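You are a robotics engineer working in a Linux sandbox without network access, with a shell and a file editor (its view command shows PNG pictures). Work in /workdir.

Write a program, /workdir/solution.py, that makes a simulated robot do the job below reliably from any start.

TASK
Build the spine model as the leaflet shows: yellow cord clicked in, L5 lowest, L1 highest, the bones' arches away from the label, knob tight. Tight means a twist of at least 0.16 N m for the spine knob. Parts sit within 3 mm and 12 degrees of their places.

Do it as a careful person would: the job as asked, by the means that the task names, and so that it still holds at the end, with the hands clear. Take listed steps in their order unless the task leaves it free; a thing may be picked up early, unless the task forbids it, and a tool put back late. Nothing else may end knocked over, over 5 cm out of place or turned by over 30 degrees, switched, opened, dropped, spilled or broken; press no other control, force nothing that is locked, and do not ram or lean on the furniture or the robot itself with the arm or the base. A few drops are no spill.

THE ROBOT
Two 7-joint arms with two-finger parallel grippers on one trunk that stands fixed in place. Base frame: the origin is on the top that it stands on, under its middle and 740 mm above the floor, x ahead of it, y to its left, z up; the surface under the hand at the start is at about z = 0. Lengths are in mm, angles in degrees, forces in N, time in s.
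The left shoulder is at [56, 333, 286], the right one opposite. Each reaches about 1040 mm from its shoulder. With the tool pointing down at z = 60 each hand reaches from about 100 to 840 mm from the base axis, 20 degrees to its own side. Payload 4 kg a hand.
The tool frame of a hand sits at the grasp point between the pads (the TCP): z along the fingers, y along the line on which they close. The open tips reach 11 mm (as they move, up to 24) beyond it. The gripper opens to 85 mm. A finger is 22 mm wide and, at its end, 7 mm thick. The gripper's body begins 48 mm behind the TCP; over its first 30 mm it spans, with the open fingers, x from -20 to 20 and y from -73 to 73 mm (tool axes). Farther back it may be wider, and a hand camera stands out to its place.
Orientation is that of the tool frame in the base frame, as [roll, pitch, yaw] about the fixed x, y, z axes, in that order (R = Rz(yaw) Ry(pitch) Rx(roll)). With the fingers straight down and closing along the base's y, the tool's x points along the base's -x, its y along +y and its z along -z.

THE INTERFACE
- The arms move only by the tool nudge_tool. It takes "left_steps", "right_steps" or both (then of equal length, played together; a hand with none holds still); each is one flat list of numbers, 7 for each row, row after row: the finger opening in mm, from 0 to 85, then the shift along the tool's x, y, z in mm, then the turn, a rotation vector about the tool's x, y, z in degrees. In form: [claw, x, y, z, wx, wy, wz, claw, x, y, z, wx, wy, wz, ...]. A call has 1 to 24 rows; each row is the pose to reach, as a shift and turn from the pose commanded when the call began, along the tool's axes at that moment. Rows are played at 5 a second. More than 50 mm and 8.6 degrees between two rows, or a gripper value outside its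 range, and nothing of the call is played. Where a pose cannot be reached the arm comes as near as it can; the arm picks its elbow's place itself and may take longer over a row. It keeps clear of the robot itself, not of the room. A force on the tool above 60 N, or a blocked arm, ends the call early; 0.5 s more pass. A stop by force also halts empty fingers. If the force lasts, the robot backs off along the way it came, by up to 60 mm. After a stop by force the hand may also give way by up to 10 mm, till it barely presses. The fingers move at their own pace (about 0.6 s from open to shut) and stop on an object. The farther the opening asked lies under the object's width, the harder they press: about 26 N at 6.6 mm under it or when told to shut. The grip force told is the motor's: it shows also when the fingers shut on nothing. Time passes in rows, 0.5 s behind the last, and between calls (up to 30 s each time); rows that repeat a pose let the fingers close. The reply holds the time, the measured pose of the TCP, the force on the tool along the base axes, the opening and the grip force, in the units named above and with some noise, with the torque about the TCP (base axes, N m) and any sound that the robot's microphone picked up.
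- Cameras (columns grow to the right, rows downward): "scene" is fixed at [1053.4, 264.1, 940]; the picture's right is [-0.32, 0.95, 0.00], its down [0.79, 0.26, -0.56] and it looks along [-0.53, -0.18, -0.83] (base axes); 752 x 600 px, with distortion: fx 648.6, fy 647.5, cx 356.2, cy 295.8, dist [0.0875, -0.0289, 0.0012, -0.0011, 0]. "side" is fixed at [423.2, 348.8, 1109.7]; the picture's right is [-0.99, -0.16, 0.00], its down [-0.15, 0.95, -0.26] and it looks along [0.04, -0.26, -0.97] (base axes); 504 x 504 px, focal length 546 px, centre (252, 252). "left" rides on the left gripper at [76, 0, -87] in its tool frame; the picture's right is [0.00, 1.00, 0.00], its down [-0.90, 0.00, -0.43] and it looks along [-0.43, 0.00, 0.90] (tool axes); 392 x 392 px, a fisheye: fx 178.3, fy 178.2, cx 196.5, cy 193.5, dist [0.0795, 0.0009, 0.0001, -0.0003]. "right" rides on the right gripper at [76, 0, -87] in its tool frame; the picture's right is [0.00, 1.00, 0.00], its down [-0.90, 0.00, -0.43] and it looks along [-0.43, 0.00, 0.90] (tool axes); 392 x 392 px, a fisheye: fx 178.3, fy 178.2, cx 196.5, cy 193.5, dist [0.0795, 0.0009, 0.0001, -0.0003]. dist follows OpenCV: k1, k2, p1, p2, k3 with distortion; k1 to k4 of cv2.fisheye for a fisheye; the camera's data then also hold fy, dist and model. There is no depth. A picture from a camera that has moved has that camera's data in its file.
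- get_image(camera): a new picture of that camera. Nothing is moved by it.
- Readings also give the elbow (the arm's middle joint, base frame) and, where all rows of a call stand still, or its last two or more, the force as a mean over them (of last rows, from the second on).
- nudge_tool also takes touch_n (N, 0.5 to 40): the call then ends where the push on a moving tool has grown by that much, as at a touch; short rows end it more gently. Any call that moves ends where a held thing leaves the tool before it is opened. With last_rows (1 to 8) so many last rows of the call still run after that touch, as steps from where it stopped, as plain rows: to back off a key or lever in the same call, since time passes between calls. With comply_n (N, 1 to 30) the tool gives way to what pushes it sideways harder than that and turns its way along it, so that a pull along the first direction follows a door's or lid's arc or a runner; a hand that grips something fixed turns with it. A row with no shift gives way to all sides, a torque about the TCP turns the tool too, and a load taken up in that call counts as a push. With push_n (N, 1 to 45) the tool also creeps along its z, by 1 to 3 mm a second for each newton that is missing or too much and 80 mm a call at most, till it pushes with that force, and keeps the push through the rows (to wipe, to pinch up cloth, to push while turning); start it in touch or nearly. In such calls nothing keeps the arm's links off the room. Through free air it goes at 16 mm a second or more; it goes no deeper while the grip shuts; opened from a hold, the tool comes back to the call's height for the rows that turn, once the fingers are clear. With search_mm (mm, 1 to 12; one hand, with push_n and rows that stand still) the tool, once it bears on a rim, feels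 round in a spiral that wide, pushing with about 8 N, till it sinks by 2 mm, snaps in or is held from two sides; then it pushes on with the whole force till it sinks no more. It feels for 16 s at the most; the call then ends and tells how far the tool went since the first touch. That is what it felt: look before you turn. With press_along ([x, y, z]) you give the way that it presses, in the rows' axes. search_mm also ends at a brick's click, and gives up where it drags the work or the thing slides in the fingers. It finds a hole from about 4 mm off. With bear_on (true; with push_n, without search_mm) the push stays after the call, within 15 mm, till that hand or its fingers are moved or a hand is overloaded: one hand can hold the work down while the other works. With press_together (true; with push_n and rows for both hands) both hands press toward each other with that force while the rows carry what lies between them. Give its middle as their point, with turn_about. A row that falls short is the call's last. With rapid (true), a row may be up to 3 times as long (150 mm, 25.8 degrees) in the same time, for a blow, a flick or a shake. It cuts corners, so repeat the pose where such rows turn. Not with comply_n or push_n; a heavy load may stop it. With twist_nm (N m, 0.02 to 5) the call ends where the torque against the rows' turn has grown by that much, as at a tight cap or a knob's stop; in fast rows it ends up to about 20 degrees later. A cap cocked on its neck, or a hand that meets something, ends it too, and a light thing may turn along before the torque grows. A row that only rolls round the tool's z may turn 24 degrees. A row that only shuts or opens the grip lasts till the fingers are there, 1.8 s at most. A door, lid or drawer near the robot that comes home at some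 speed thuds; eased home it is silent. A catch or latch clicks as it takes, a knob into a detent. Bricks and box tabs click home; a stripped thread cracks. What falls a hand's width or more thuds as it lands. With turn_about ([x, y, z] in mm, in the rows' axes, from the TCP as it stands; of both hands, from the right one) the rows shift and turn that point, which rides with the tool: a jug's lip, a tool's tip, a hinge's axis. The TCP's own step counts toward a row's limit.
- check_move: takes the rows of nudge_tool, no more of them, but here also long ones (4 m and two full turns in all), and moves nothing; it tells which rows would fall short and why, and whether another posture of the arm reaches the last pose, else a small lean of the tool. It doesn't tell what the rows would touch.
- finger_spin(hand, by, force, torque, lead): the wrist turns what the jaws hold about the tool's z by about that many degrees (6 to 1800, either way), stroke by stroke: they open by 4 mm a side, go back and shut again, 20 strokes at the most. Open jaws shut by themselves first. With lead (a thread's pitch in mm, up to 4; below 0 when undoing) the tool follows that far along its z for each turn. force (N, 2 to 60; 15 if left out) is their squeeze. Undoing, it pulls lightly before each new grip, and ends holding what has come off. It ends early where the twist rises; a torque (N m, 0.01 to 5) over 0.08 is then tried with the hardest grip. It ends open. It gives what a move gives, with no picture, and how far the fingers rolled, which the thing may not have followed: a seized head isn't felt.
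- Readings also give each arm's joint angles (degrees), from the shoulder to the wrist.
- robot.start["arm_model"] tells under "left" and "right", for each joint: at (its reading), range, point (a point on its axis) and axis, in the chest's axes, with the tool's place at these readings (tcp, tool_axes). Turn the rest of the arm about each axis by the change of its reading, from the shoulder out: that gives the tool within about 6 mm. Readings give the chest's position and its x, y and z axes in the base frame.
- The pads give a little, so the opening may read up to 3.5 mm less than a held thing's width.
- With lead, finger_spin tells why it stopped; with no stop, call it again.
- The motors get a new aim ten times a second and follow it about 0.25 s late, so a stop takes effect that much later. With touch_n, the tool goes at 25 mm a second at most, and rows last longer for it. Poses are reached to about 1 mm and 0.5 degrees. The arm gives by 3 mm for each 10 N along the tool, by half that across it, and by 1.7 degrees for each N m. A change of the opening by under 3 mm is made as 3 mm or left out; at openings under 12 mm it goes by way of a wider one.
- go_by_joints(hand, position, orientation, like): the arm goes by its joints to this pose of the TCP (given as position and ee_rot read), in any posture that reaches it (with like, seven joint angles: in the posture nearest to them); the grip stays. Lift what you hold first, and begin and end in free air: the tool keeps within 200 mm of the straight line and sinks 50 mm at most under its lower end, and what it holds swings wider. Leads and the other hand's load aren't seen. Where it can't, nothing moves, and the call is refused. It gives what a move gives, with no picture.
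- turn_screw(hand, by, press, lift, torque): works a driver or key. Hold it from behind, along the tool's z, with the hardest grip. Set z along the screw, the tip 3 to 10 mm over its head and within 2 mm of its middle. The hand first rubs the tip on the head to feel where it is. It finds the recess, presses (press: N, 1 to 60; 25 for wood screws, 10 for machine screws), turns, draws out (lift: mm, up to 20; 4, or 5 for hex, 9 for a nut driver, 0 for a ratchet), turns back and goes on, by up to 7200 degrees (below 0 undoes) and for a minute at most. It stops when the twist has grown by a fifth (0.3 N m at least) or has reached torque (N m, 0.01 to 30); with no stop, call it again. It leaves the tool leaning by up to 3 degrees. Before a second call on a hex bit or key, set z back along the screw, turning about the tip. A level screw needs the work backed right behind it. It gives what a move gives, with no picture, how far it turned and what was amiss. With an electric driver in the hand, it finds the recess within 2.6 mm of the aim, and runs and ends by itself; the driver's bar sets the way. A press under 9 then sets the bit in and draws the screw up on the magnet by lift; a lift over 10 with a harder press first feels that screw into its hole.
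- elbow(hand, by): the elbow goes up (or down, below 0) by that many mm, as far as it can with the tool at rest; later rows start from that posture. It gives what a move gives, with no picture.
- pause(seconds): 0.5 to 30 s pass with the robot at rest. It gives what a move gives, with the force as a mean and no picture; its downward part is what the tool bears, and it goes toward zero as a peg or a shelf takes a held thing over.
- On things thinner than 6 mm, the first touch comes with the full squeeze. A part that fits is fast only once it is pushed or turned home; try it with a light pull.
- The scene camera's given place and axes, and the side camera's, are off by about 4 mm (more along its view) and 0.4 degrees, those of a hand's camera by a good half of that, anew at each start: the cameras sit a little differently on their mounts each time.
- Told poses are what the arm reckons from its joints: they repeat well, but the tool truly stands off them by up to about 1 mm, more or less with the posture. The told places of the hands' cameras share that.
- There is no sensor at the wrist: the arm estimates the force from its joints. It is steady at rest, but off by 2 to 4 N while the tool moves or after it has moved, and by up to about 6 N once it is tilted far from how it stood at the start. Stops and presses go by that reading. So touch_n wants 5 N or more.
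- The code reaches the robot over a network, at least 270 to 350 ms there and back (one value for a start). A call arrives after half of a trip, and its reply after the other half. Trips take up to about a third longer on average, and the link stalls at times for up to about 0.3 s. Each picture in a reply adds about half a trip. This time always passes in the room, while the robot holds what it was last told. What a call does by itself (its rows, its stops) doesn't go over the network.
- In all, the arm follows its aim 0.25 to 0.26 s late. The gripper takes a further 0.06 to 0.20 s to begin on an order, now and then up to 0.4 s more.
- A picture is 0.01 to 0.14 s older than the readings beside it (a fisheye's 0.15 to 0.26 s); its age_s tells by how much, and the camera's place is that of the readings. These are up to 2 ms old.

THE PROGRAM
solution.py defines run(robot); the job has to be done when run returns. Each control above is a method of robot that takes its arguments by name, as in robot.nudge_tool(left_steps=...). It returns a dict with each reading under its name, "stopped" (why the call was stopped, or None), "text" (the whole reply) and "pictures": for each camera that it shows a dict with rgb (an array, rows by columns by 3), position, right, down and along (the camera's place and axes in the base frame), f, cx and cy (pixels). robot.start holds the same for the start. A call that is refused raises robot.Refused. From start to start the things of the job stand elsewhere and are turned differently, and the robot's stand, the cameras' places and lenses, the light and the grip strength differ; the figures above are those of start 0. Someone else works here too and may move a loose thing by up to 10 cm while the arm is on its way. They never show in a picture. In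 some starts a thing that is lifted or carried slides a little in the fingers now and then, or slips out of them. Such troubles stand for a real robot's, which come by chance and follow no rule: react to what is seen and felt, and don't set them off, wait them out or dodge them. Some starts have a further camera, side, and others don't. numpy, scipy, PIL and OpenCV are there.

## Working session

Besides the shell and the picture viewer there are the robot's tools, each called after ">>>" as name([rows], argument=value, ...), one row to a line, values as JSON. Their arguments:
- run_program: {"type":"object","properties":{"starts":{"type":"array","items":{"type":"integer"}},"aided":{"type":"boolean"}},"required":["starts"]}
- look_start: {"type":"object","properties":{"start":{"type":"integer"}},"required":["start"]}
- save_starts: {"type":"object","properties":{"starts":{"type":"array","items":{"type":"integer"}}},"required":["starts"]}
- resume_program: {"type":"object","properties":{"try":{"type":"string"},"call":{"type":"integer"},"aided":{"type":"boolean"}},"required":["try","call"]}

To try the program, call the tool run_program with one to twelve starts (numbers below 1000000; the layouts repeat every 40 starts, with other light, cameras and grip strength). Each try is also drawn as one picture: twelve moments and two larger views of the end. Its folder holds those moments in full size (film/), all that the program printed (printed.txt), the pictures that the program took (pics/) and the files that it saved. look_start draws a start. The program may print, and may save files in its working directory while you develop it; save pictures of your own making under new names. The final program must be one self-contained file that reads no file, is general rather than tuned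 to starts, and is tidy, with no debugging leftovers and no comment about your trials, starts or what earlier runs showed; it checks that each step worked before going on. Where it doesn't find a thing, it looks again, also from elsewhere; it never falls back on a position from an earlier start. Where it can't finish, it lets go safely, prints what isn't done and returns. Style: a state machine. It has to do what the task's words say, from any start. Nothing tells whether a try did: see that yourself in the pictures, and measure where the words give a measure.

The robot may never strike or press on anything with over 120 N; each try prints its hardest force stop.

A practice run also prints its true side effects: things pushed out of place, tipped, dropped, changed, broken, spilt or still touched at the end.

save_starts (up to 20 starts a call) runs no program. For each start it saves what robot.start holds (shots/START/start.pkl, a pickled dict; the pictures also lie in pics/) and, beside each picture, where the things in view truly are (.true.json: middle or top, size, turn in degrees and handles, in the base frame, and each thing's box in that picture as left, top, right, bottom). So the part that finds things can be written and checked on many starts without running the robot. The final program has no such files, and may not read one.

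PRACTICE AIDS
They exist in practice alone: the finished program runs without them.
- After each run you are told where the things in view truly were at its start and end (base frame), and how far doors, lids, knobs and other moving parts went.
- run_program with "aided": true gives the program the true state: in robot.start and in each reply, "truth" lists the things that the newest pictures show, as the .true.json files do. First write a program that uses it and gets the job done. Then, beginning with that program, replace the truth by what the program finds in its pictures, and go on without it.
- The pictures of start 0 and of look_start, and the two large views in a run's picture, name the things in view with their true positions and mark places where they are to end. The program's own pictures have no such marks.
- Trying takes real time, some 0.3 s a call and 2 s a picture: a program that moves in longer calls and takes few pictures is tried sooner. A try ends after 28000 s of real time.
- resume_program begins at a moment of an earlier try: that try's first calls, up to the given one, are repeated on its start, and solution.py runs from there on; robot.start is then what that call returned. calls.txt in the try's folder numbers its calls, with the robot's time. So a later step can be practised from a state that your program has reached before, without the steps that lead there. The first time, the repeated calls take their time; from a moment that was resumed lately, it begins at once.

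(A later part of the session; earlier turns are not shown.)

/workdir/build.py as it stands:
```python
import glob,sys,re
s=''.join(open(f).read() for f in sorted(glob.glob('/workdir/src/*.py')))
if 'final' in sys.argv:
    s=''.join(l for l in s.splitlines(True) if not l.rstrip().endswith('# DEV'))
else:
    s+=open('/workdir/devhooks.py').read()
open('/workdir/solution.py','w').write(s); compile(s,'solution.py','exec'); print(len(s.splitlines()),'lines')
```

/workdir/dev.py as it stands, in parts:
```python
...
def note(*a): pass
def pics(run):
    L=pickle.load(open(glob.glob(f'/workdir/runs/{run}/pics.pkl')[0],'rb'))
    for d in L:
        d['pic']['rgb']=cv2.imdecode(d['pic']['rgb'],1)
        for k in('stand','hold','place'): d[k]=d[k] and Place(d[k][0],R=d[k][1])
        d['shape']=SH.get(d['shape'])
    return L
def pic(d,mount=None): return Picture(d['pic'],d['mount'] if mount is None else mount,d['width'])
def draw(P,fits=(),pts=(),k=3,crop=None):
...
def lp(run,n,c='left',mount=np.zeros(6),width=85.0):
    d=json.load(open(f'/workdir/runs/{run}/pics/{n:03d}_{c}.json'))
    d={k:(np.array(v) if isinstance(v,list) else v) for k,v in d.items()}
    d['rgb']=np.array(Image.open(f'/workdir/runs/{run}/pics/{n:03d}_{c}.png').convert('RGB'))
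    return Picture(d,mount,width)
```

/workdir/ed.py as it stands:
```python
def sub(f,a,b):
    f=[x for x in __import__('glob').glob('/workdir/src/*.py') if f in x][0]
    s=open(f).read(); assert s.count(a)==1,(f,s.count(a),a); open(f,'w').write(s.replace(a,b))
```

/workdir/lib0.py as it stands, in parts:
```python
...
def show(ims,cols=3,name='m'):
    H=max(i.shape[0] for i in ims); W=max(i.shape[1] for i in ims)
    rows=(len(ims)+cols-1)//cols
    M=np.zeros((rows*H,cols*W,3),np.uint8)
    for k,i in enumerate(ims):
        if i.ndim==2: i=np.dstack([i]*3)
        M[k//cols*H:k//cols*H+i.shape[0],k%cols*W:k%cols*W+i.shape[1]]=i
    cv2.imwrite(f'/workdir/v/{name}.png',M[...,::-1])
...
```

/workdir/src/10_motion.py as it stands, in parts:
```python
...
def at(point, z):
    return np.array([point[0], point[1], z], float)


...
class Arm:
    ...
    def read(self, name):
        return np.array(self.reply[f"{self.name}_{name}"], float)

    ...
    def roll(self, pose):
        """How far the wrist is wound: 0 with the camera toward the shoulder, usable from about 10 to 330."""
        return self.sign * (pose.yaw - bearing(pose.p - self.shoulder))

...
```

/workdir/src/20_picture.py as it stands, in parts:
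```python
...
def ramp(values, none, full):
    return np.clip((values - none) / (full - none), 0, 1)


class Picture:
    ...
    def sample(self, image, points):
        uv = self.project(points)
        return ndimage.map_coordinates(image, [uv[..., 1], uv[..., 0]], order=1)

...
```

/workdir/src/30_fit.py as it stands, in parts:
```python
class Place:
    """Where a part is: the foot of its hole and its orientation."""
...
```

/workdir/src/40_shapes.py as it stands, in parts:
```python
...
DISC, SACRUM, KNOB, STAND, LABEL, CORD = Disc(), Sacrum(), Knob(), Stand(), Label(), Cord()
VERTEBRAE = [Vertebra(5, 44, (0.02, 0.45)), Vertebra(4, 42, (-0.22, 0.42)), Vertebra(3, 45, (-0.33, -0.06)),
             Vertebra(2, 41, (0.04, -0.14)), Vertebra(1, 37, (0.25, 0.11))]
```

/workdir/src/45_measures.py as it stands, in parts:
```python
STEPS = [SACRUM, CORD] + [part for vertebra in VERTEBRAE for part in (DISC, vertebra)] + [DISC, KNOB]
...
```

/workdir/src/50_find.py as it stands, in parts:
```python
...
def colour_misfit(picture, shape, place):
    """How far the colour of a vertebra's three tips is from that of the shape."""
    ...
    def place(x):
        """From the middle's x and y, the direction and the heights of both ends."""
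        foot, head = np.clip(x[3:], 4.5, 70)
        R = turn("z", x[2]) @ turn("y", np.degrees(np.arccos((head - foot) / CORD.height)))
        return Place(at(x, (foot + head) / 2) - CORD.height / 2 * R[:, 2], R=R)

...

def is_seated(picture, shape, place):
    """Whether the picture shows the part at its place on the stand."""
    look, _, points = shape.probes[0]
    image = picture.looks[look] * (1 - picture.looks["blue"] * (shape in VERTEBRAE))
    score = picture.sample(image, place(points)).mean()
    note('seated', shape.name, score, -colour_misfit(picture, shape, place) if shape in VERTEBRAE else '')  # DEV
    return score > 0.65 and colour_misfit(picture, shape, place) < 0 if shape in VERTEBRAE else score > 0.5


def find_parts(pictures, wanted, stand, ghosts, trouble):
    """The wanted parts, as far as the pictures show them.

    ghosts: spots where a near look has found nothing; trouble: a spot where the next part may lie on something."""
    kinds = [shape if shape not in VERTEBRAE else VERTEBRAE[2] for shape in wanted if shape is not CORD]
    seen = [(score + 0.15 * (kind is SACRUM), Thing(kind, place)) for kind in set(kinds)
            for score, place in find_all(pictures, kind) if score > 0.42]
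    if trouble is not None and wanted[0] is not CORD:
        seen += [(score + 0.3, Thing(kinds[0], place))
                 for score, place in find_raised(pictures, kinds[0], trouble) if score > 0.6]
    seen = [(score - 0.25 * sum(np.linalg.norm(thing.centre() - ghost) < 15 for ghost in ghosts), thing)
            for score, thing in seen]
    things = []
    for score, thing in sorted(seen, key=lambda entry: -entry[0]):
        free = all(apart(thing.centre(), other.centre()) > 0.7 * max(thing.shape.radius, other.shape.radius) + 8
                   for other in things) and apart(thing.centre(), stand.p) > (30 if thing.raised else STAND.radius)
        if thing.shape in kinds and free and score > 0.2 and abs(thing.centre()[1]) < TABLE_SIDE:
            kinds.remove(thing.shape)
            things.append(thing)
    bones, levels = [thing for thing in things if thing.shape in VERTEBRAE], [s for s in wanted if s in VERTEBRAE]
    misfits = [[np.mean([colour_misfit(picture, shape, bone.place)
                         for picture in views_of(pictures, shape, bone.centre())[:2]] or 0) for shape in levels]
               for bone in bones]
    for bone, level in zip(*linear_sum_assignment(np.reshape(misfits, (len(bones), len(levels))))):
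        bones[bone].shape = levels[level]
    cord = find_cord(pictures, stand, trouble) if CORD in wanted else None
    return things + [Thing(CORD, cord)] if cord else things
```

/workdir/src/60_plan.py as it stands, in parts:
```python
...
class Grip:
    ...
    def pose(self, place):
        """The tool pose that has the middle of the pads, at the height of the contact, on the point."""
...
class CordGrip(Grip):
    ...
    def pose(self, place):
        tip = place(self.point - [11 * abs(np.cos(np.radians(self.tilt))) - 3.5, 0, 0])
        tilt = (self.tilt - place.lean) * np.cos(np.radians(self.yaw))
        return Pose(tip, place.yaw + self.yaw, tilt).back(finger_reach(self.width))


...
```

```bash
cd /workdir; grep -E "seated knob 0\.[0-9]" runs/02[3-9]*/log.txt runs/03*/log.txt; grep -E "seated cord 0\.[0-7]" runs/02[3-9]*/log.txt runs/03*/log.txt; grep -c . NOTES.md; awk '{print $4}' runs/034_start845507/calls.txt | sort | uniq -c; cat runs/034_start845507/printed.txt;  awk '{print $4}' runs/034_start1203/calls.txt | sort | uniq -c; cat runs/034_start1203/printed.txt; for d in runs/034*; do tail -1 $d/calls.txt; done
```

```text
runs/023_start51/log.txt:973 p104 seated knob 0.25 
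runs/023_start51/log.txt:977 p105 seated knob 0.03 
runs/023_start51/log.txt:980 p106 seated knob 0.21 
runs/025_start66/log.txt:1589 p149 seated knob 0.82 
runs/029_start84/log.txt:953 p76 seated knob 0.95 
runs/033_start124/log.txt:932 p75 seated knob 0.91 
runs/026_start67/log.txt:278 p30 seated cord 0.65 
runs/027_start71/log.txt:245 p34 seated cord 0.05 
runs/028_start81/log.txt:270 p30 seated cord 0.71 
runs/031_start103/log.txt:180 p20 seated cord 0.48 
runs/031_start97/log.txt:220 p27 seated cord 0.59 
runs/033_start120/log.txt:193 p20 seated cord 0.69 
runs/033_start125/log.txt:195 p20 seated cord 0.71 
17
     48 check_move
      6 elbow
      4 finger_spin
     97 get_image
      2 go_by_joints
    421 nudge_tool
The spine model is built.
     56 check_move
      5 elbow
      4 finger_spin
     87 get_image
      2 go_by_joints
    251 nudge_tool
The spine model is built.
460 1237.9 s nudge_tool
405 1055.4 s nudge_tool
375 1003.9 s nudge_tool
423 1111.2 s nudge_tool
456 1184.4 s nudge_tool
407 1070.4 s nudge_tool
369 1009.1 s nudge_tool
400 1074.7 s nudge_tool
378 1026.3 s nudge_tool
403 1065.2 s nudge_tool
578 1346.9 s nudge_tool
494 1202.4 s nudge_tool
```

```bash
cd /workdir; cat src/60_plan.py; cat src/30_fit.py
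```

```text
# Planning grips and ways

def finger_reach(opening):
    """How far the fingertips stand beyond the TCP."""
    return np.sqrt(57 ** 2 - (opening / 2 - 5.5) ** 2) - 32.6


def hand_boxes(opening):
    """The hand as boxes in the tool frame (low corner, high corner), mirrored about y = 0."""
    half, tip = opening / 2, finger_reach(opening)
    return np.array([[(-11, half, tip - 37), (11, half + 8.5, tip)],
                     [(-19, -1, -48), (19, min(half + 32, 75), tip - 33)],
                     [(-20, -1, -80), (20, 73, -48)],
                     [(-38, -1, -100), (38, 66, -78)],
                     [(-47, -1, -360), (47, 47, -100)],
                     [(38, -1, -135), (102, 20, -75)],
                     [(0, -1, -175), (82, 47, -125)]])


def padded(points, margin):
    return np.c_[points, np.full(len(points), margin)]


MAST = np.r_[padded(column(0, 600)[::3], 28), padded(column(0, 60)[::3], 46),
             padded(np.array(list(product((-20, 0, 20, 40, 50, 60), (-17, 0, 17), [95]))), 14)]
ROBOT_BODY = np.concatenate([MAST] + [padded(column(0, 300)[::3] + [60, y, 0], 48) for y in (-330, 330)])
REAR_WALL_X = -90.0
BOWS = (0, 30, -30, 60, -60, 100, -100)
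NEIGHBOUR_Y, NEIGHBOUR_Z = -420.0, 280.0


def hand_gap(pose, opening, obstacles):
    """The least room between the hand and the obstacles, the table, the wall or the next workplace."""
    boxes, obstacles = hand_boxes(opening), np.r_[obstacles, ROBOT_BODY]
    low = pose.p + np.array([(boxes[1:] * side * axis).min(1).sum(1) for side in ([1, 1, 1], [1, -1, 1])
                             for axis in pose.R]).reshape(2, 3, -1).min(0).T
    table = low[:, 2].min() - 8
    room = min(low[:, 0].min() - REAR_WALL_X, np.maximum(low[:, 1] - NEIGHBOUR_Y, low[:, 2] - NEIGHBOUR_Z).min())
    local = (obstacles[:, :3] - pose.p) @ pose.R
    local[:, 1] = np.abs(local[:, 1])
    outside = np.maximum(np.maximum(boxes[:, None, 0] - local, local - boxes[:, None, 1]), 0)
    return min(table + 10 * (table > 0), room, float((np.linalg.norm(outside, axis=2) - obstacles[:, 3]).min()))


def point_gap(points, obstacles):
    return float((distance.cdist(points, obstacles[:, :3]) - obstacles[:, 3]).min())


def path_gap(arm, path, opening, obstacles, load=None):
    """The least room along a path for the hand, the arm and a load given in the tool frame."""
    gap, tall = np.inf, obstacles[obstacles[:, 2] > 100]
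    for a, b in zip(path, path[1:]):
        for pose in line(a, b, 16.0):
            gap = min(gap, hand_gap(pose, opening, obstacles), point_gap(arm.links(pose), tall) - 46)
            if load is not None:
                gap = min(gap, point_gap(pose.p + load @ pose.R.T, np.r_[obstacles, ROBOT_BODY]) - 5)
            if gap < 0:
                return gap
    return gap


def overflight(path, load, obstacles):
    """How much of a path a load spends high up or over other things and the table's edges."""
    points = np.array([pose.p + load[::3] @ pose.R.T for pose in path])
    heights = points[..., 2].min(1)
    room = cKDTree(obstacles[:, :2]).query(points[..., :2])[0].min(1)
    room = np.minimum(room, TABLE_SIDE - 15 - np.abs(points[..., 1]).max(1))
    return float(np.sum((ramp(room - heights / 15, 28, 6) + 0.1) * (1 + heights / 150)))


class Grip:
    """A way to hold a part: where the pads meet it, the hand's turn and tilt, and the fingertips' height."""

    def __init__(self, point, yaw, width, floor, opening, tilt=0.0, skew=0.0, slack=2.0, effort=0.0):
        self.point, self.yaw, self.tilt, self.skew = np.array(point, float), yaw + skew, tilt, skew
        self.width, self.floor, self.opening, self.slack = width, floor, opening, slack
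        self.effort = effort + abs(tilt) / 20 + (skew / 15) ** 2 + max(tilt, 0) / 25

    def pose(self, place):
        """The tool pose that has the middle of the pads, at the height of the contact, on the point."""
        yaw, angle = place.yaw + self.yaw, np.radians(abs(self.tilt))
        depth, slope = self.point[2] - self.floor, max(np.tan(angle), 1e-6)
        middle = (min(depth / slope, 22 / np.cos(angle) - depth * slope) - depth * slope) / 2
        tip = place(at(self.point, self.floor + 11 * np.sin(angle)))
        tip = tip + np.sign(self.tilt) * (11 * np.cos(angle) - middle) * heading(yaw)
        return Pose(tip, yaw, self.tilt).back(finger_reach(self.width))

    def holds(self, width):
        return width > 2 and abs(width - self.width) < self.slack


class CordGrip(Grip):
    """A grip on the fallen cord. Its tilt is the one that the hand has with the cord upright."""

    def __init__(self, height, yaw, tilt, effort):
        super().__init__((0, 0, height), yaw, 8.0, 0, 24, tilt, slack=3)
        self.effort = effort

    def pose(self, place):
        tip = place(self.point - [11 * abs(np.cos(np.radians(self.tilt))) - 3.5, 0, 0])
        tilt = (self.tilt - place.lean) * np.cos(np.radians(self.yaw))
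        return Pose(tip, place.yaw + self.yaw, tilt).back(finger_reach(self.width))


def working_grips(thing):
    """Grips that let the part be put in its place."""
    shape = thing.shape
    if thing.raised:
        return []
    if thing.fallen:
        return [CordGrip(height, 0, tilt, abs(tilt - 42) / 20 - height / 30)
                for height, tilt in product((161, 144, 127), (45, 38, 55))]
    if shape is DISC:
        return [Grip((0, 0, 5), yaw, 48.8, 1.2, 60) for yaw in (90, 270)]
    if shape is SACRUM:
        return [Grip((0, 11, 28), yaw, 55.2, 13, 72) for yaw in (0, 180)]
    if shape is KNOB:
        return [Grip((0, 0, 9), yaw, 29.2, 4, 44) for yaw in range(0, 360, 20)]
    if shape is CORD:
        return [Grip((0, 0, 167), yaw, 8.0, 153, 32, slack=3) for yaw in range(0, 360, 20)]
    return [Grip((0, 0, 14), yaw, shape.width - 0.1, 5, shape.width + 14, slack=1.4, effort=effort)
            for yaw, effort in ((90, 0.0), (270, 0.6))]


def fetching_grips(thing):
    """Any grips that will do to carry the part to a better spot."""
    shape = thing.shape
    if shape is CORD:
        return [CordGrip(height, yaw, tilt, abs(tilt - 90) / 15 + abs(height - 90) / 30)
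                for height, yaw, tilt in product(range(30, 151, 20), (0, 180), (90, 68, 112)) if thing.fallen]
    if shape is DISC:
        handles = [((0, 0, 5), 90, 41, 1.2, 60, 10), ((0, 0, 5), 0, 39, 1.2, 54, 10)]
    elif shape is SACRUM:
        handles = [((0, 11, 28), 0, 62, 12, 82, 10)]
    elif shape is KNOB:
        handles = [((0, 0, 8), yaw, 29, 2, 44, 3) for yaw in (0, 60, 120)]
    else:
        handles = [((0, -1, 14), 90, shape.width - 2, 4, shape.width + 12, 5), ((0, 64, 13), 90, 10, 3, 30, 7),
                   ((43, 32, 19.5), 10, 9, 3, 24, 6.5), ((-43, 32, 19.5), -10, 9, 3, 24, 6.5)]
    return [Grip(point, yaw + flip, width, floor, opening, tilt, skew, slack + 8 * thing.raised)
            for point, yaw, width, floor, opening, slack in handles for flip in (0, 180)
            for tilt in (0, -15, -25, -35, -42, -49, -56, -63, 15, 30, 45)
            for skew in (range(-40, 41, 10) if shape is DISC else range(-32, 33, 8))]


class Layout:
    """What is known of the things on the table and on the stand."""

    def __init__(self):
        self.loose, self.built, self.failed_grasps, self.ghosts = [], [], [], []
        self.stand = self.leaflet = self.block = self.bare = self.trouble = None

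    def seat(self):
        """The height at which the next part comes to rest on the rod."""
        return STAND.height + sum(shape.height for shape in self.built if shape is not CORD)

    def on_stand(self, z, local=(0, 0, 0), turned=0.0):
        return Place(at(self.stand(local), z), self.stand.yaw + turned)

    def next_place(self):
        """Where the next part is to end."""
        if STEPS[len(self.built)] is CORD:
            return self.on_stand(CORD_SEAT, SACRUM.socket)
        return self.on_stand(self.seat())

    def model(self, rod_margin):
        parts = [padded(self.stand(STAND.solid), 3), padded(self.stand(column(28, 242)), rod_margin)]
        z = STAND.height
        for shape in self.built:
            if shape is CORD:
                parts.append(Thing(CORD, self.on_stand(CORD_SEAT, SACRUM.socket)).solid(14))
            else:
                parts.append(Thing(shape, self.on_stand(z)).solid(8))
                z += shape.height
        return np.concatenate(parts)

    def obstacles(self, without=None):
        """Points to keep clear of, each with its margin."""
        parts = [self.model(5 if without and apart(without.centre(), self.stand.p) < 40 else 14)]
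        parts += [thing.solid(2.5 if thing.shape is not CORD else 7 if thing.fallen else 14)
                  for thing in self.loose if thing is not without]
        if self.block is not None:
            parts.append(padded(self.block(CORD.block), 3))
        if self.leaflet is not None:
            parts.append(padded(self.leaflet(LEAFLET), np.minimum(8 + LEAFLET[:, 2] / 10, 17)))
        return np.concatenate(parts)

    def free_spots(self, thing):
        """Bare spots of the table with room around them for the hand, whichever way the thing lies."""
        obstacles = np.r_[self.obstacles(thing), ROBOT_BODY + [0, 0, 0, 90]]
        spots = TABLE[self.bare][::7]
        room = distance.cdist(spots[:, :2], obstacles[:, :2]) - obstacles[:, 3]
        needed = np.where(obstacles[:, 2] > 60, 125, thing.shape.radius + 28)
        return spots[(room > needed).all(1) & (spots[:, 0] > 200)]

    def failures(self, grasp):
        """How often much the same grasp has failed."""
        return sum(np.linalg.norm(grasp.p - other.p) < 20 and np.trace(grasp.R.T @ other.R) > 2.8
                   for other in self.failed_grasps)


class Plan:
    """How one part is picked up, and where the hand then takes it: to the stand or, as a fetch, to a better spot."""

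    def __init__(self, arm, thing, grip, effort):
        self.arm, self.thing, self.grip, self.effort = arm, thing, grip, effort
        self.fetch = False
        self.way_out = None

    @property
    def grasp(self):
        return self.arm.wound(self.grip.pose(self.thing.place))

    def way_in(self, layout):
        """The way to the grasp, or None where something stands in it."""
        grasp, obstacles = self.grasp, layout.obstacles(self.thing)
        hover = grasp.back(HOVER)
        way = self.arm.route(self.arm.pose, hover)
        clear = (path_gap(self.arm, [hover, grasp], self.grip.opening, obstacles) > 0
                 and path_gap(self.arm, way, 85, np.r_[obstacles, self.thing.solid(1)]) > 0)
        return way + [grasp] if clear else None

    def ways_out(self, layout, arms, start):
        """Clear ways for the held part, first those that pass over the fewest things."""
        grasp, shape, obstacles = self.grasp, self.thing.shape, layout.obstacles(self.thing)
        solid = self.thing.place(np.r_[shape.solid, shape.solid * [1, 1, 0]])
        load = (solid - grasp.p) @ grasp.R
        obstacles[:, 3] = np.minimum(obstacles[:, 3], distance.cdist(obstacles[:, :2], solid[:, :2]).min(1) - 7)
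        for goal in islice(goals_on_table(layout, arms, self), 3) if self.fetch else goals_on_stand(layout, self):
            ways = sorted(([start] + way for way in self.ways_to(goal, start, layout.stand)),
                          key=lambda way: overflight(way, load, obstacles))
            yield from islice((way for way in ways if all(map(self.arm.reaches, way[1:])) and path_gap(
                self.arm, way if self.fetch else way[:-1], self.grip.width, obstacles, load) > 0), 3)

    def ways_to(self, goal, start, stand):
        """A part is carried low and raised only beside the stand. The cord hangs too low to pass over the rod."""
        arm, side = self.arm, bearing(start.p - stand.p)
        if self.fetch:
            goal = goal.moved(LIFT * UP)
            yield from (arm.arc(start, goal, bow) for bow in BOWS)
        elif self.thing.shape is CORD:
            sweep = wrap(bearing(goal.p - stand.p) - side)
            stops = [Pose(at(stand.p, 285) + 45 * heading(side + share * sweep), goal.yaw, goal.tilt)
                     for share in np.linspace(0, 1, 2 + int(abs(sweep) / 40))]
            yield arm.route(start, stops[0]) + stops[1:] + line(stops[-1], goal)
        else:
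            for reach, turned in product((125, 150, 175, 205), range(-75, 76, 25)):
                spot = at(stand.p, start.p[2]) + reach * heading(side + turned)
                stop = Pose(spot, bearing(spot - arm.shoulder) + arm.sign * arm.roll(goal))
                if reach < apart(start.p, stand.p) + 30:
                    yield from (arm.arc(start, stop, bow) + arm.route(stop, goal) for bow in BOWS)
        yield arm.route(start, goal)


def plans_for(layout, arms, thing, grips):
    """The plans that leave the hand room at the part, the easiest first."""
    others = layout.obstacles(thing)
    near = others[np.linalg.norm(others[:, :2] - thing.place.p[:2], axis=1) < 420]
    near, tall = np.r_[near, thing.solid(0.8)], others[others[:, 2] > 100]
    plans = []
    for arm in arms:
        for grip in grips:
            plan = Plan(arm, thing, grip, grip.effort + 0.7 * arm.parked)
            grasp = plan.grasp
            if not (arm.reaches(grasp) and arm.reaches(grasp.back(HOVER))) or layout.failures(grasp) > 1:
                continue
            if min(hand_gap(grasp, grip.opening, near), point_gap(arm.links(grasp), tall) - 46) > 0:
                room = min(hand_gap(grasp, grip.opening, others), point_gap(arm.links(grasp), tall) - 60)
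                plan.effort += max(0, 1 - room / 12) + max(0, abs(arm.roll(grasp) - 170) - 145) / 15
                plan.effort += max(0, 1 - (arm.span - arm.stretch(grasp)) / 20) + 2 * layout.failures(grasp)
                plans.append(plan)
    return plans


def goals_on_stand(layout, plan):
    """The hand's poses that hold the part just above its way onto the stand."""
    shape, grip = plan.thing.shape, plan.grip
    if shape is CORD:
        places = [layout.on_stand(SOCKET_TOP + 14, SACRUM.socket, 270 + skew - grip.yaw)
                  for skew in ((0, -16, 16, -40, 40, -65, 65) if plan.thing.fallen else (0, -16, 16))]
    elif shape is KNOB:
        facing = bearing(layout.stand.p - plan.arm.shoulder) - layout.stand.yaw - grip.yaw
        places = [layout.on_stand(OVER_STUD, turned=facing + plan.arm.sign * roll) for roll in (180, 120, 240)]
    else:
        places = [layout.on_stand(OVER_STUD, turned=turned) for turned in np.arange(0, 360, shape.period)]
        places.sort(key=lambda place: abs(wrap(place.yaw + grip.yaw - layout.stand.yaw - 90)))
    return list(filter(plan.arm.reaches, (plan.arm.wound(grip.pose(place)) for place in places)))


def goals_on_table(layout, arms, plan):
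    """The hand's poses that set a fetched part down where an arm that works at the stand can pick it up."""
    arm, thing = plan.arm, plan.thing
    workers = [a for a in arms if 225 < apart(layout.stand.p, a.shoulder) < 660]
    spots = [spot for spot in layout.free_spots(thing)
             if apart(spot, thing.centre()) > 40 and any(320 < apart(spot, a.shoulder) < 650 for a in workers)]
    obstacles = layout.obstacles(thing)
    for spot in sorted(spots, key=lambda spot: apart(spot, thing.centre()))[:400:4]:
        swing = bearing(spot - arm.shoulder) - bearing(thing.centre() - arm.shoulder)
        for turned in (0, 30, -30, 70, -70, 120, -120, 180) if thing.fallen else (0, 30, -30):
            laid = Thing(thing.shape, thing.laid(spot, thing.place.yaw + swing + turned))
            pose = arm.wound(plan.grip.pose(laid.place))
            if not arm.reaches(pose) or apart(arm.wrist(pose), arm.shoulder) < 290:
                continue
            if thing.fallen and not (point_gap(laid.solid(0)[:, :3], obstacles) > 25
                                     and plans_for(layout, workers, laid, working_grips(laid))):
                continue
            if path_gap(arm, [pose.moved(LIFT * UP), pose, pose.back(HOVER)], plan.grip.opening, obstacles) > 4:
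                yield pose
                break


def options(layout, arms, things):
    """Plans for any one of the things: first those that go straight to the stand, then fetches."""
    plans = [plan for thing in things for plan in plans_for(layout, arms, thing, working_grips(thing))]
    plans.sort(key=lambda plan: plan.effort
               + np.interp(apart(plan.thing.centre(), layout.stand.p), [0, 200, 600], [0, 5, 8]))
    yield from (plan for plan in plans if goals_on_stand(layout, plan))
    plans = [plan for thing in things for plan in plans_for(layout, arms, thing, fetching_grips(thing))]
    for plan in sorted(plans, key=lambda plan: (plan.effort // 1.5, plan.arm.parked, plan.effort)):
        plan.fetch = True
        yield plan


def close_views(layout, arm):
    """Sets of poses from which the camera sees one thing from nearby and from three sides, the best set first."""
    sets = []
    for thing in layout.loose:
        facing = bearing(thing.centre() - arm.shoulder)
        poses = [Pose(at(thing.centre(), thing.shape.height + 55), facing + arm.sign * roll) for roll in (30, 150, 270)]
        if thing.shape is not CORD and 330 < apart(thing.centre(), arm.shoulder) < 640:
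            room = path_gap(arm, [arm.above(poses[0])] + poses + [arm.above(poses[2])], 85, layout.obstacles())
            if room > 8:
                sets.append((min(room, 30) + 25 * (thing.shape is DISC), poses))
    return [poses for _, poses in sorted(sets, key=lambda entry: -entry[0])]


class Place:
    """Where a part is: the foot of its hole and its orientation."""

    def __init__(self, p, yaw=0.0, R=None):
        self.p = np.array(p, float)
        self.R = turn("z", yaw) if R is None else R
        self.yaw = bearing(self.R[:, 0] - np.cross(UP, self.R[:, 1]))
        self.lean = float(np.degrees(np.arccos(np.clip(self.R[2, 2], -1, 1))))

    def __call__(self, local):
        return self.p + np.asarray(local, float) @ self.R.T

    def within(self, p, R):
        """This place in the frame (p, R)."""
        return Place((self.p - p) @ R, R=R.T @ self.R)

    def carried(self, p, R):
        """This place, given in the frame (p, R), in the base frame."""
        return Place(p + R @ self.p, R=R @ self.R)

    def moved(self, motion, pivot=None):
        """Shifted by motion[:3] and turned about the pivot by the rotation vector motion[3:]."""
        pivot = self.p if pivot is None else pivot
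        spin = Rotation.from_rotvec(motion[3:], degrees=True).as_matrix()
        return Place(pivot + motion[:3] + spin @ (self.p - pivot), R=spin @ self.R)


ON_TABLE = np.eye(6)[[0, 1, 5]] * [[4.0], [4.0], [5.0]]
AS_GRIPPED = np.diag([2.0, 0.8, 0.01, 0.01, 0.01, 3.0])
AS_SLID = np.diag([3.0, 0.8, 3.0, 0.3, 6.0, 3.0])
AS_SWUNG = np.diag([0.5, 0.8, 0.01, 0.5, 4.0, 0.01])


def find_edges(picture, image, points, normals, tangents, reach):
    """Looks along each normal for the place where the image falls most steeply."""
    start = picture.project(points)
    along = picture.project(points + 0.3 * tangents) - start
    across = np.stack([along[:, 1], -along[:, 0]], 1)
    across /= np.linalg.norm(across, axis=1, keepdims=True) + 1e-9
    outward = picture.project(points + 0.3 * normals) - start
    across *= np.where((across * outward).sum(1) < 0, -1, 1)[:, None]
    steps = np.arange(-reach - 1.5, reach + 1.51, 0.25)
    uv = start[:, None] + steps[:, None] * across[:, None]
    profile = ndimage.map_coordinates(image, [uv[..., 1], uv[..., 0]], order=1, mode="nearest")
    fall = np.maximum(-4 * ndimage.gaussian_filter1d(profile, 1.5, axis=1, order=1, mode="nearest"), 0)
    best = np.argmax(fall * np.exp(-0.5 * (steps / reach) ** 2) * (np.abs(steps) <= reach), axis=1)
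    strength = fall[np.arange(len(best)), best]
    near = np.abs(steps - steps[best][:, None]) <= 1.5
    mass = near * np.maximum(fall - 0.55 * strength[:, None], 0) + 1e-9
    offset = (mass * steps).sum(1) / mass.sum(1)
    return start + offset[:, None] * across, across, strength


class Fit:
    """Moves a shape until its outline lies on a picture's edges.

    Each of the freedoms is a motion of the size that is to be expected.
    share tells how much of the outline ends up on an edge."""

    def __init__(self, picture, shape, place, freedoms=ON_TABLE, reaches=(3.5, 2.5, 1.5), pivot=None):
        self.picture = picture
        image, held = shape.image(picture), pivot is not None
        x = np.zeros(len(freedoms) + 1)

        def misses(y):
            return self.misses(place.moved(y[:-1] @ freedoms, pivot), 0.1 * y[-1])

        for reach in reaches:
            now = place.moved(x[:-1] @ freedoms, pivot)
            self.local, normals, tangents = shape.outline(now.R.T @ (picture.position - now.p), held)
            self.edge, self.across, strength = find_edges(picture, image, now(self.local), normals @ now.R.T,
                                                          tangents @ now.R.T, reach)
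            points = now(self.local)
            shown = shape.off_pads(picture, points) if held else shape.shown(picture, points, normals @ now.R.T)
            firm = shown * np.clip(strength / (0.08 * picture.brightness) - 0.25, 0, 1)
            for _ in range(3):
                miss = misses(x)
                slope = np.stack([(misses(x + 0.01 * e) - miss) / 0.01 for e in np.eye(len(x))], 1)
                self.weight = firm / (1 + (miss / (0.3 * reach)) ** 2)
                x -= np.linalg.solve(slope.T @ (self.weight[:, None] * slope) + 0.2 * np.eye(len(x)),
                                     slope.T @ (self.weight * miss) + 0.2 * x)
        self.place = place.moved(x[:-1] @ freedoms, pivot)
        self.share = float(np.sum((np.abs(misses(x)) < 0.7) & (firm > 0.2)) / (shown.sum() if held else len(shown)))

    def misses(self, place, swell):
        return ((self.picture.project(place(self.local)) - self.edge) * self.across).sum(1) + swell


def agree(groups, mount=None):
    """One place on the table for each group of fits; given a camera mount, that is solved for too."""
    def misses(x):
        rows = [x[:6] / [3, 3, 3, 0.4, 0.4, 0.4] * 0.5, 0.1 * x[6:]]
        for fits, y in zip(groups, x[6:].reshape(-1, 4)):
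            place = fits[0].place.moved(y[:3] @ ON_TABLE)
            for fit in fits:
                if mount is not None:
                    fit.picture.remount(x[:6])
                rows.append(np.sqrt(fit.weight) * fit.misses(place, y[3]))
        return np.concatenate(rows)

    x = np.zeros(6 + 4 * len(groups))
    x[:6] = 0 if mount is None else mount
    x = least_squares(misses, x, loss="soft_l1", f_scale=0.4, max_nfev=25).x
    scatter = float(np.median(np.abs(misses(x)[len(x):])))
    return [fits[0].place.moved(y[:3] @ ON_TABLE) for fits, y in zip(groups, x[6:].reshape(-1, 4))], x[:6], scatter
```

```bash
cd /workdir; python - <<'E'
import glob
for d in sorted(glob.glob('runs/034*')):
    rows=[l.split() for l in open(d+'/calls.txt') if l[0].isdigit()]
    n=0;out=[]
    for r in rows:
        if r[3]=='nudge_tool': n+=1
        elif r[3]=='get_image':
            if n>9: out.append((int(r[0]),r[1],n))
            n=0
    print(d,out)
E
```

```text
runs/034_start118205 [(279, '664.9', 13), (359, '848.1', 12)]
runs/034_start1203 []
runs/034_start23417 [(156, '353.6', 12)]
runs/034_start256789 [(359, '796.9', 11)]
runs/034_start304422 [(426, '945.0', 10)]
runs/034_start417730 [(305, '676.4', 12), (362, '797.2', 10)]
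runs/034_start523354 [(305, '694.9', 11)]
runs/034_start608896 [(58, '158.5', 10)]
runs/034_start70061 [(299, '674.9', 11), (334, '755.0', 10)]
runs/034_start731119 [(338, '753.4', 12)]
runs/034_start845507 [(321, '702.8', 11), (372, '807.8', 17), (390, '838.5', 17), (408, '868.6', 17), (426, '899.0', 17), (444, '928.3', 17), (462, '957.7', 17), (480, '987.2', 17), (498, '1017.6', 17), (516, '1046.8', 17), (534, '1076.4', 17)]
runs/034_start990438 [(310, '677.8', 11)]
```

```bash
cd /workdir; ls runs/034_start845507/pics | grep png | tail -26 | tr '\n' ' '; ls runs/034_start845507/film
```

```text
349_right.png 365_left.png 367_left.png 374_left.png 378_left.png 385_left.png 393_right.png 395_right.png 400_right.png 419_right.png 438_right.png 456_right.png 475_right.png 494_right.png 512_right.png 531_right.png 549_right.png 568_right.png 586_right.png 591_right.png 598_right.png 605_left.png 607_left.png 613_left.png 618_left.png 632_left.png 00_0s.png
01_62s.png
02_100s.png
03_157s.png
04_221s.png
05_310s.png
06_436s.png
07_607s.png
08_832s.png
09_972s.png
10_1137s.png
11_1347s.png
```

```bash
cd /workdir; cat > /tmp/a.py <<'E'
from dev import *
ims=[]
for n in (385,395,400,419,438,475,531,568,586):
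    P=lp('034_start845507',n,'left' if n<390 else 'right')
    ims.append(draw(P,k=3,crop=(110,110,280,280)))
show(ims,3)
E
python - < /tmp/a.py
```

```text
(no output)
```

View /workdir/v/m.png

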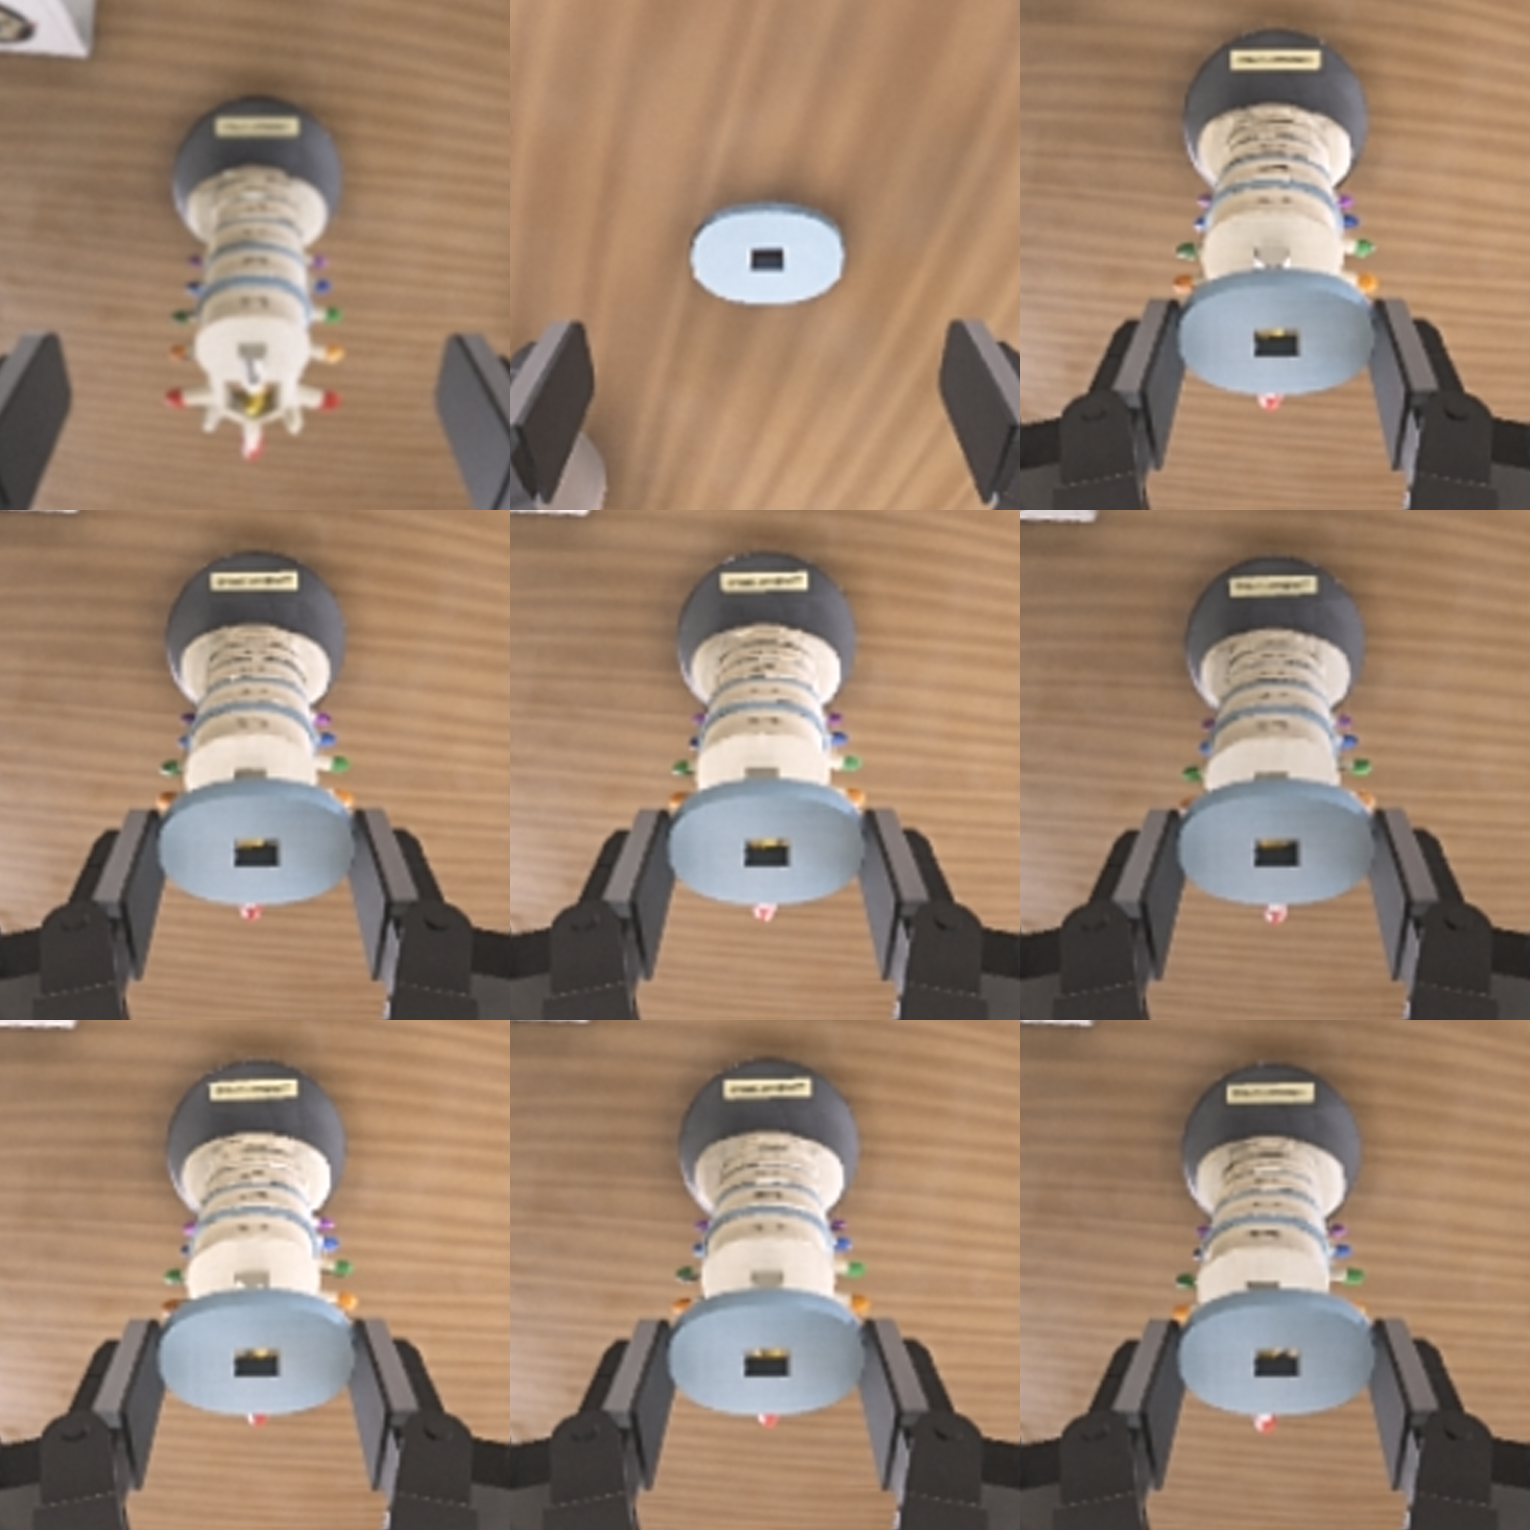

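```bash
cd /workdir; cp -r src src_bak6; cat > /tmp/e.py <<'E'
from ed import sub
sub('picture','''            "dark": ramp(''','''            "unlike bone": ramp(cool + log[..., 2] - log[..., 0], 0.55, 0.75),
            "dark": ramp(''')
sub('find','''    look, _, points = shape.probes[0]
    image = picture.looks[look] * (1 - picture.looks["blue"] * (shape in VERTEBRAE))
    score = picture.sample(image, place(points)).mean()
''','''    look, _, points = shape.probes[0]
    image = picture.looks[look]
    if shape is DISC or shape in VERTEBRAE:
        image = image * np.abs(picture.looks["unlike bone"] - (shape is not DISC))
    score = picture.sample(image, place(points)).mean()
''')
sub('find','''    return score > 0.65 and colour_misfit(picture, shape, place) < 0 if shape in VERTEBRAE else score > 0.5
''','''    return score > 0.5 and (shape not in VERTEBRAE or colour_misfit(picture, shape, place) < 0)
''')
sub('job','''        for turned in (0, 70, 70):
            yaw = arm.pose.yaw + arm.sign * turned * (1 if arm.roll(arm.pose) < 150 else -1)
''','''        for yaw in arm.pose.yaw + arm.sign * np.array([0, 70, 140]) * (1 if arm.roll(arm.pose) < 170 else -1):
''')
E
python - < /tmp/e.py
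cat > /tmp/a.py <<'E'
from dev import *
rows=[]
def sc(P,shape,pl):
    look,_,points=shape.probes[0]
    return P.sample(P.looks[look]*np.abs(P.looks["unlike bone"]-(shape is not DISC)),pl(points)).mean()
for f in sorted(glob.glob('runs/0[23]*/pics.pkl')):
    run=f.split('/')[1]
    if int(run[:3])<23: continue
    L=pics(run)
    for i,d in enumerate(L):
        if d['state']!='check' or d['stand'] is None: continue
        shape=STEPS[d['built']]
        if shape in (CORD,KNOB,SACRUM): continue
        z=20+sum(s.height for s in STEPS[:d['built']] if s is not CORD)
        pl=Place(at(d['stand'].p,z),d['stand'].yaw)
        P=pic(d); nx=STEPS[d['built']+1]
        up=Place(at(pl.p,z+shape.height),pl.yaw)
        rows.append((run,i,shape.name,sc(P,shape,pl),is_seated(P,shape,pl),nx.name,sc(P,nx,up) if nx is not KNOB else 0,is_seated(P,nx,up)))
pickle.dump(rows,open('/tmp/rows2.pkl','wb'))
pc=lambda v:np.percentile(v,[0,1,5,50,95,99,100]).round(2)
for nm in ('L5','L4','L3','L2','L1','disc'):
    print(nm,'there',pc([r[3] for r in rows if r[2]==nm and r[4]]),'absent',pc([r[6] for r in rows if r[5]==nm and r[4]] or [0]))
for r in rows:
    if not r[4] or r[7]: print(r)
E
time python - < /tmp/a.py
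```

```text
L5 there [0.67 0.67 0.69 0.97 1.   1.   1.  ] absent [0.34 0.34 0.37 0.43 0.5  0.53 0.55]
L4 there [0.67 0.67 0.7  0.95 0.99 1.   1.  ] absent [0.22 0.24 0.26 0.32 0.41 0.43 0.45]
L3 there [0.67 0.7  0.87 0.95 0.99 1.   1.  ] absent [0.24 0.25 0.27 0.38 0.48 0.51 0.52]
L2 there [0.77 0.77 0.82 0.98 1.   1.   1.  ] absent [0.24 0.24 0.29 0.45 0.53 0.56 0.57]
L1 there [0.89 0.95 1.   1.   1.   1.   1.  ] absent [0.2  0.2  0.31 0.48 0.58 0.61 0.62]
disc there [0.82 0.86 0.87 0.88 0.99 1.   1.  ] absent [0.   0.   0.   0.   0.   0.   0.01]
('023_start51', 82, 'disc', np.float64(0.8736919022183554), True, 'L2', np.float64(0.5734065392896268), True)
('029_start84', 51, 'disc', np.float64(0.8786560166809994), True, 'L2', np.float64(0.5102290637329304), True)
('029_start85', 66, 'disc', np.float64(0.8750282373393237), True, 'L2', np.float64(0.5315599311450884), True)
('029_start86', 71, 'disc', np.float64(0.8760503635577435), True, 'L2', np.float64(0.5302165541943406), True)
('029_start91', 58, 'disc', np.float64(0.8151324189062794), True, 'L2', np.float64(0.5547124449961167), True)
('029_start94', 57, 'disc', np.float64(0.8775908386746372), True, 'L2', np.float64(0.5209510022636258), True)
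('031_start95', 42, 'disc', np.float64(0.0), np.False_, 'L4', np.float64(0.8122736768288652), False)
('031_start95', 43, 'disc', np.float64(0.0), np.False_, 'L4', np.float64(0.7187795689542086), False)
('031_start95', 44, 'disc', np.float64(0.0), np.False_, 'L4', np.float64(0.5886164958053541), True)
('031_start97', 65, 'disc', np.float64(0.875), True, 'L2', np.float64(0.5316895155895834), True)
('032_start114', 104, 'disc', np.float64(0.0), np.False_, 'L1', np.float64(0.6561632344404116), False)
('032_start114', 105, 'disc', np.float64(0.0), np.False_, 'L1', np.float64(0.5420908746418297), False)
('032_start114', 106, 'disc', np.float64(0.0), np.False_, 'L1', np.float64(0.4025713707124452), np.False_)
('033_start120', 88, 'disc', np.float64(0.8810707365176178), True, 'L2', np.float64(0.5132501957630803), True)
('033_start121', 77, 'disc', np.float64(0.875), True, 'L2', np.float64(0.5275669288688326), True)
('033_start126', 58, 'disc', np.float64(0.875), True, 'L2', np.float64(0.5109482520062695), True)
real	2m45.895s
user	2m17.546s
sys	0m17.929s
```

```bash
cd /workdir; cat > /tmp/e.py <<'E'
from ed import sub
sub('picture','''            "unlike bone": ramp(cool + log[..., 2] - log[..., 0], 0.55, 0.75),
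''','''            "deep blue": ramp(cool + log[..., 2] - log[..., 0], 0.55, 0.75) * bright,
''')
s=open('src/50_find.py').read()
a=s.index('def is_seated'); b=s.index('def find_parts')
s=s[:a]+'''def is_seated(picture, shape, place):
    """Whether the picture shows the part at its place on the stand. A vertebra has to hide the disc under it."""
    look, _, points = shape.probes[0]
    shown = picture.sample(picture.looks["deep blue" if shape is DISC else look], place(points)).mean()
    note('seated', shape.name, shown, *([picture.sample(picture.looks["deep blue"], place(points * [1, 1, 0])).mean(), -colour_misfit(picture, shape, place)] if shape in VERTEBRAE else []))  # DEV
    if shape not in VERTEBRAE:
        return shown > 0.5
    under = picture.sample(picture.looks["deep blue"], place(points * [1, 1, 0])).mean()
    return shown > 0.5 and under < 0.4 and colour_misfit(picture, shape, place) < 0


'''+s[b:]
open('src/50_find.py','w').write(s)
E
python - < /tmp/e.py
cat > /tmp/a.py <<'E'
from dev import *
rows=[]
def sc(P,shape,pl):
    look,_,points=shape.probes[0]
    return P.sample(P.looks["deep blue"],pl(points*[1,1,shape is DISC])).mean()
for f in sorted(glob.glob('runs/0[23]*/pics.pkl')):
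    run=f.split('/')[1]
    if int(run[:3])<23: continue
    L=pics(run)
    for i,d in enumerate(L):
        if d['state']!='check' or d['stand'] is None: continue
        shape=STEPS[d['built']]
        if shape in (CORD,KNOB): continue
        z=20+sum(s.height for s in STEPS[:d['built']] if s is not CORD)
        pl=Place(at(d['stand'].p,z),d['stand'].yaw)
        P=pic(d); nx=STEPS[d['built']+1+(shape is SACRUM)]
        up=Place(at(pl.p,z+shape.height),pl.yaw)
        rows.append((run,i,shape.name,sc(P,shape,pl),is_seated(P,shape,pl),nx.name,sc(P,nx,up) if nx is not KNOB else 0,is_seated(P,nx,up)))
pc=lambda v:np.percentile(v,[0,1,5,50,95,99,100]).round(2)
for nm in ('L5','L4','L3','L2','L1','disc'):
    print(nm,'there',pc([r[3] for r in rows if r[2]==nm and r[4]]),'absent',pc([r[6] for r in rows if r[5]==nm and r[4]] or [0]))
for r in rows:
    if not r[4] or r[7]: print(r)
st=Place([463.9,21.6,197],-173.6)
print([is_seated(lp('034_start990438',n),VERTEBRAE[4],st) for n in (366,368,370)])
E
time python - < /tmp/a.py
```

```text
L5 there [0.   0.   0.   0.   0.   0.   0.01] absent [0.83 0.83 0.84 0.86 0.9  0.93 0.94]
L4 there [0.   0.   0.   0.   0.   0.01 0.01] absent [0.83 0.83 0.84 0.86 0.89 0.91 0.92]
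L3 there [0.   0.   0.   0.   0.   0.02 0.06] absent [0.83 0.83 0.83 0.85 0.89 0.89 0.89]
L2 there [0.   0.   0.   0.   0.   0.   0.01] absent [0.81 0.82 0.83 0.85 0.89 0.9  0.91]
L1 there [0. 0. 0. 0. 0. 0. 0.] absent [0.81 0.83 0.85 0.88 0.93 0.95 0.95]
disc there [0.82 0.86 0.87 0.88 0.99 1.   1.  ] absent [0.   0.   0.   0.   0.   0.   0.01]
('031_start95', 42, 'disc', np.float64(0.0), np.False_, 'L4', np.float64(0.0), False)
('031_start95', 43, 'disc', np.float64(0.0), np.False_, 'L4', np.float64(0.0), False)
('031_start95', 44, 'disc', np.float64(0.0), np.False_, 'L4', np.float64(0.0), True)
('032_start114', 104, 'disc', np.float64(0.0), np.False_, 'L1', np.float64(0.0), False)
('032_start114', 105, 'disc', np.float64(0.0), np.False_, 'L1', np.float64(0.0), False)
('032_start114', 106, 'disc', np.float64(0.0), np.False_, 'L1', np.float64(0.0), np.False_)
[True, True, True]
real	3m20.433s
user	2m51.892s
sys	0m12.636s
```

```bash
cd /workdir; python build.py; wc -l solution.py
```

```text
1901 lines
1901 solution.py
```

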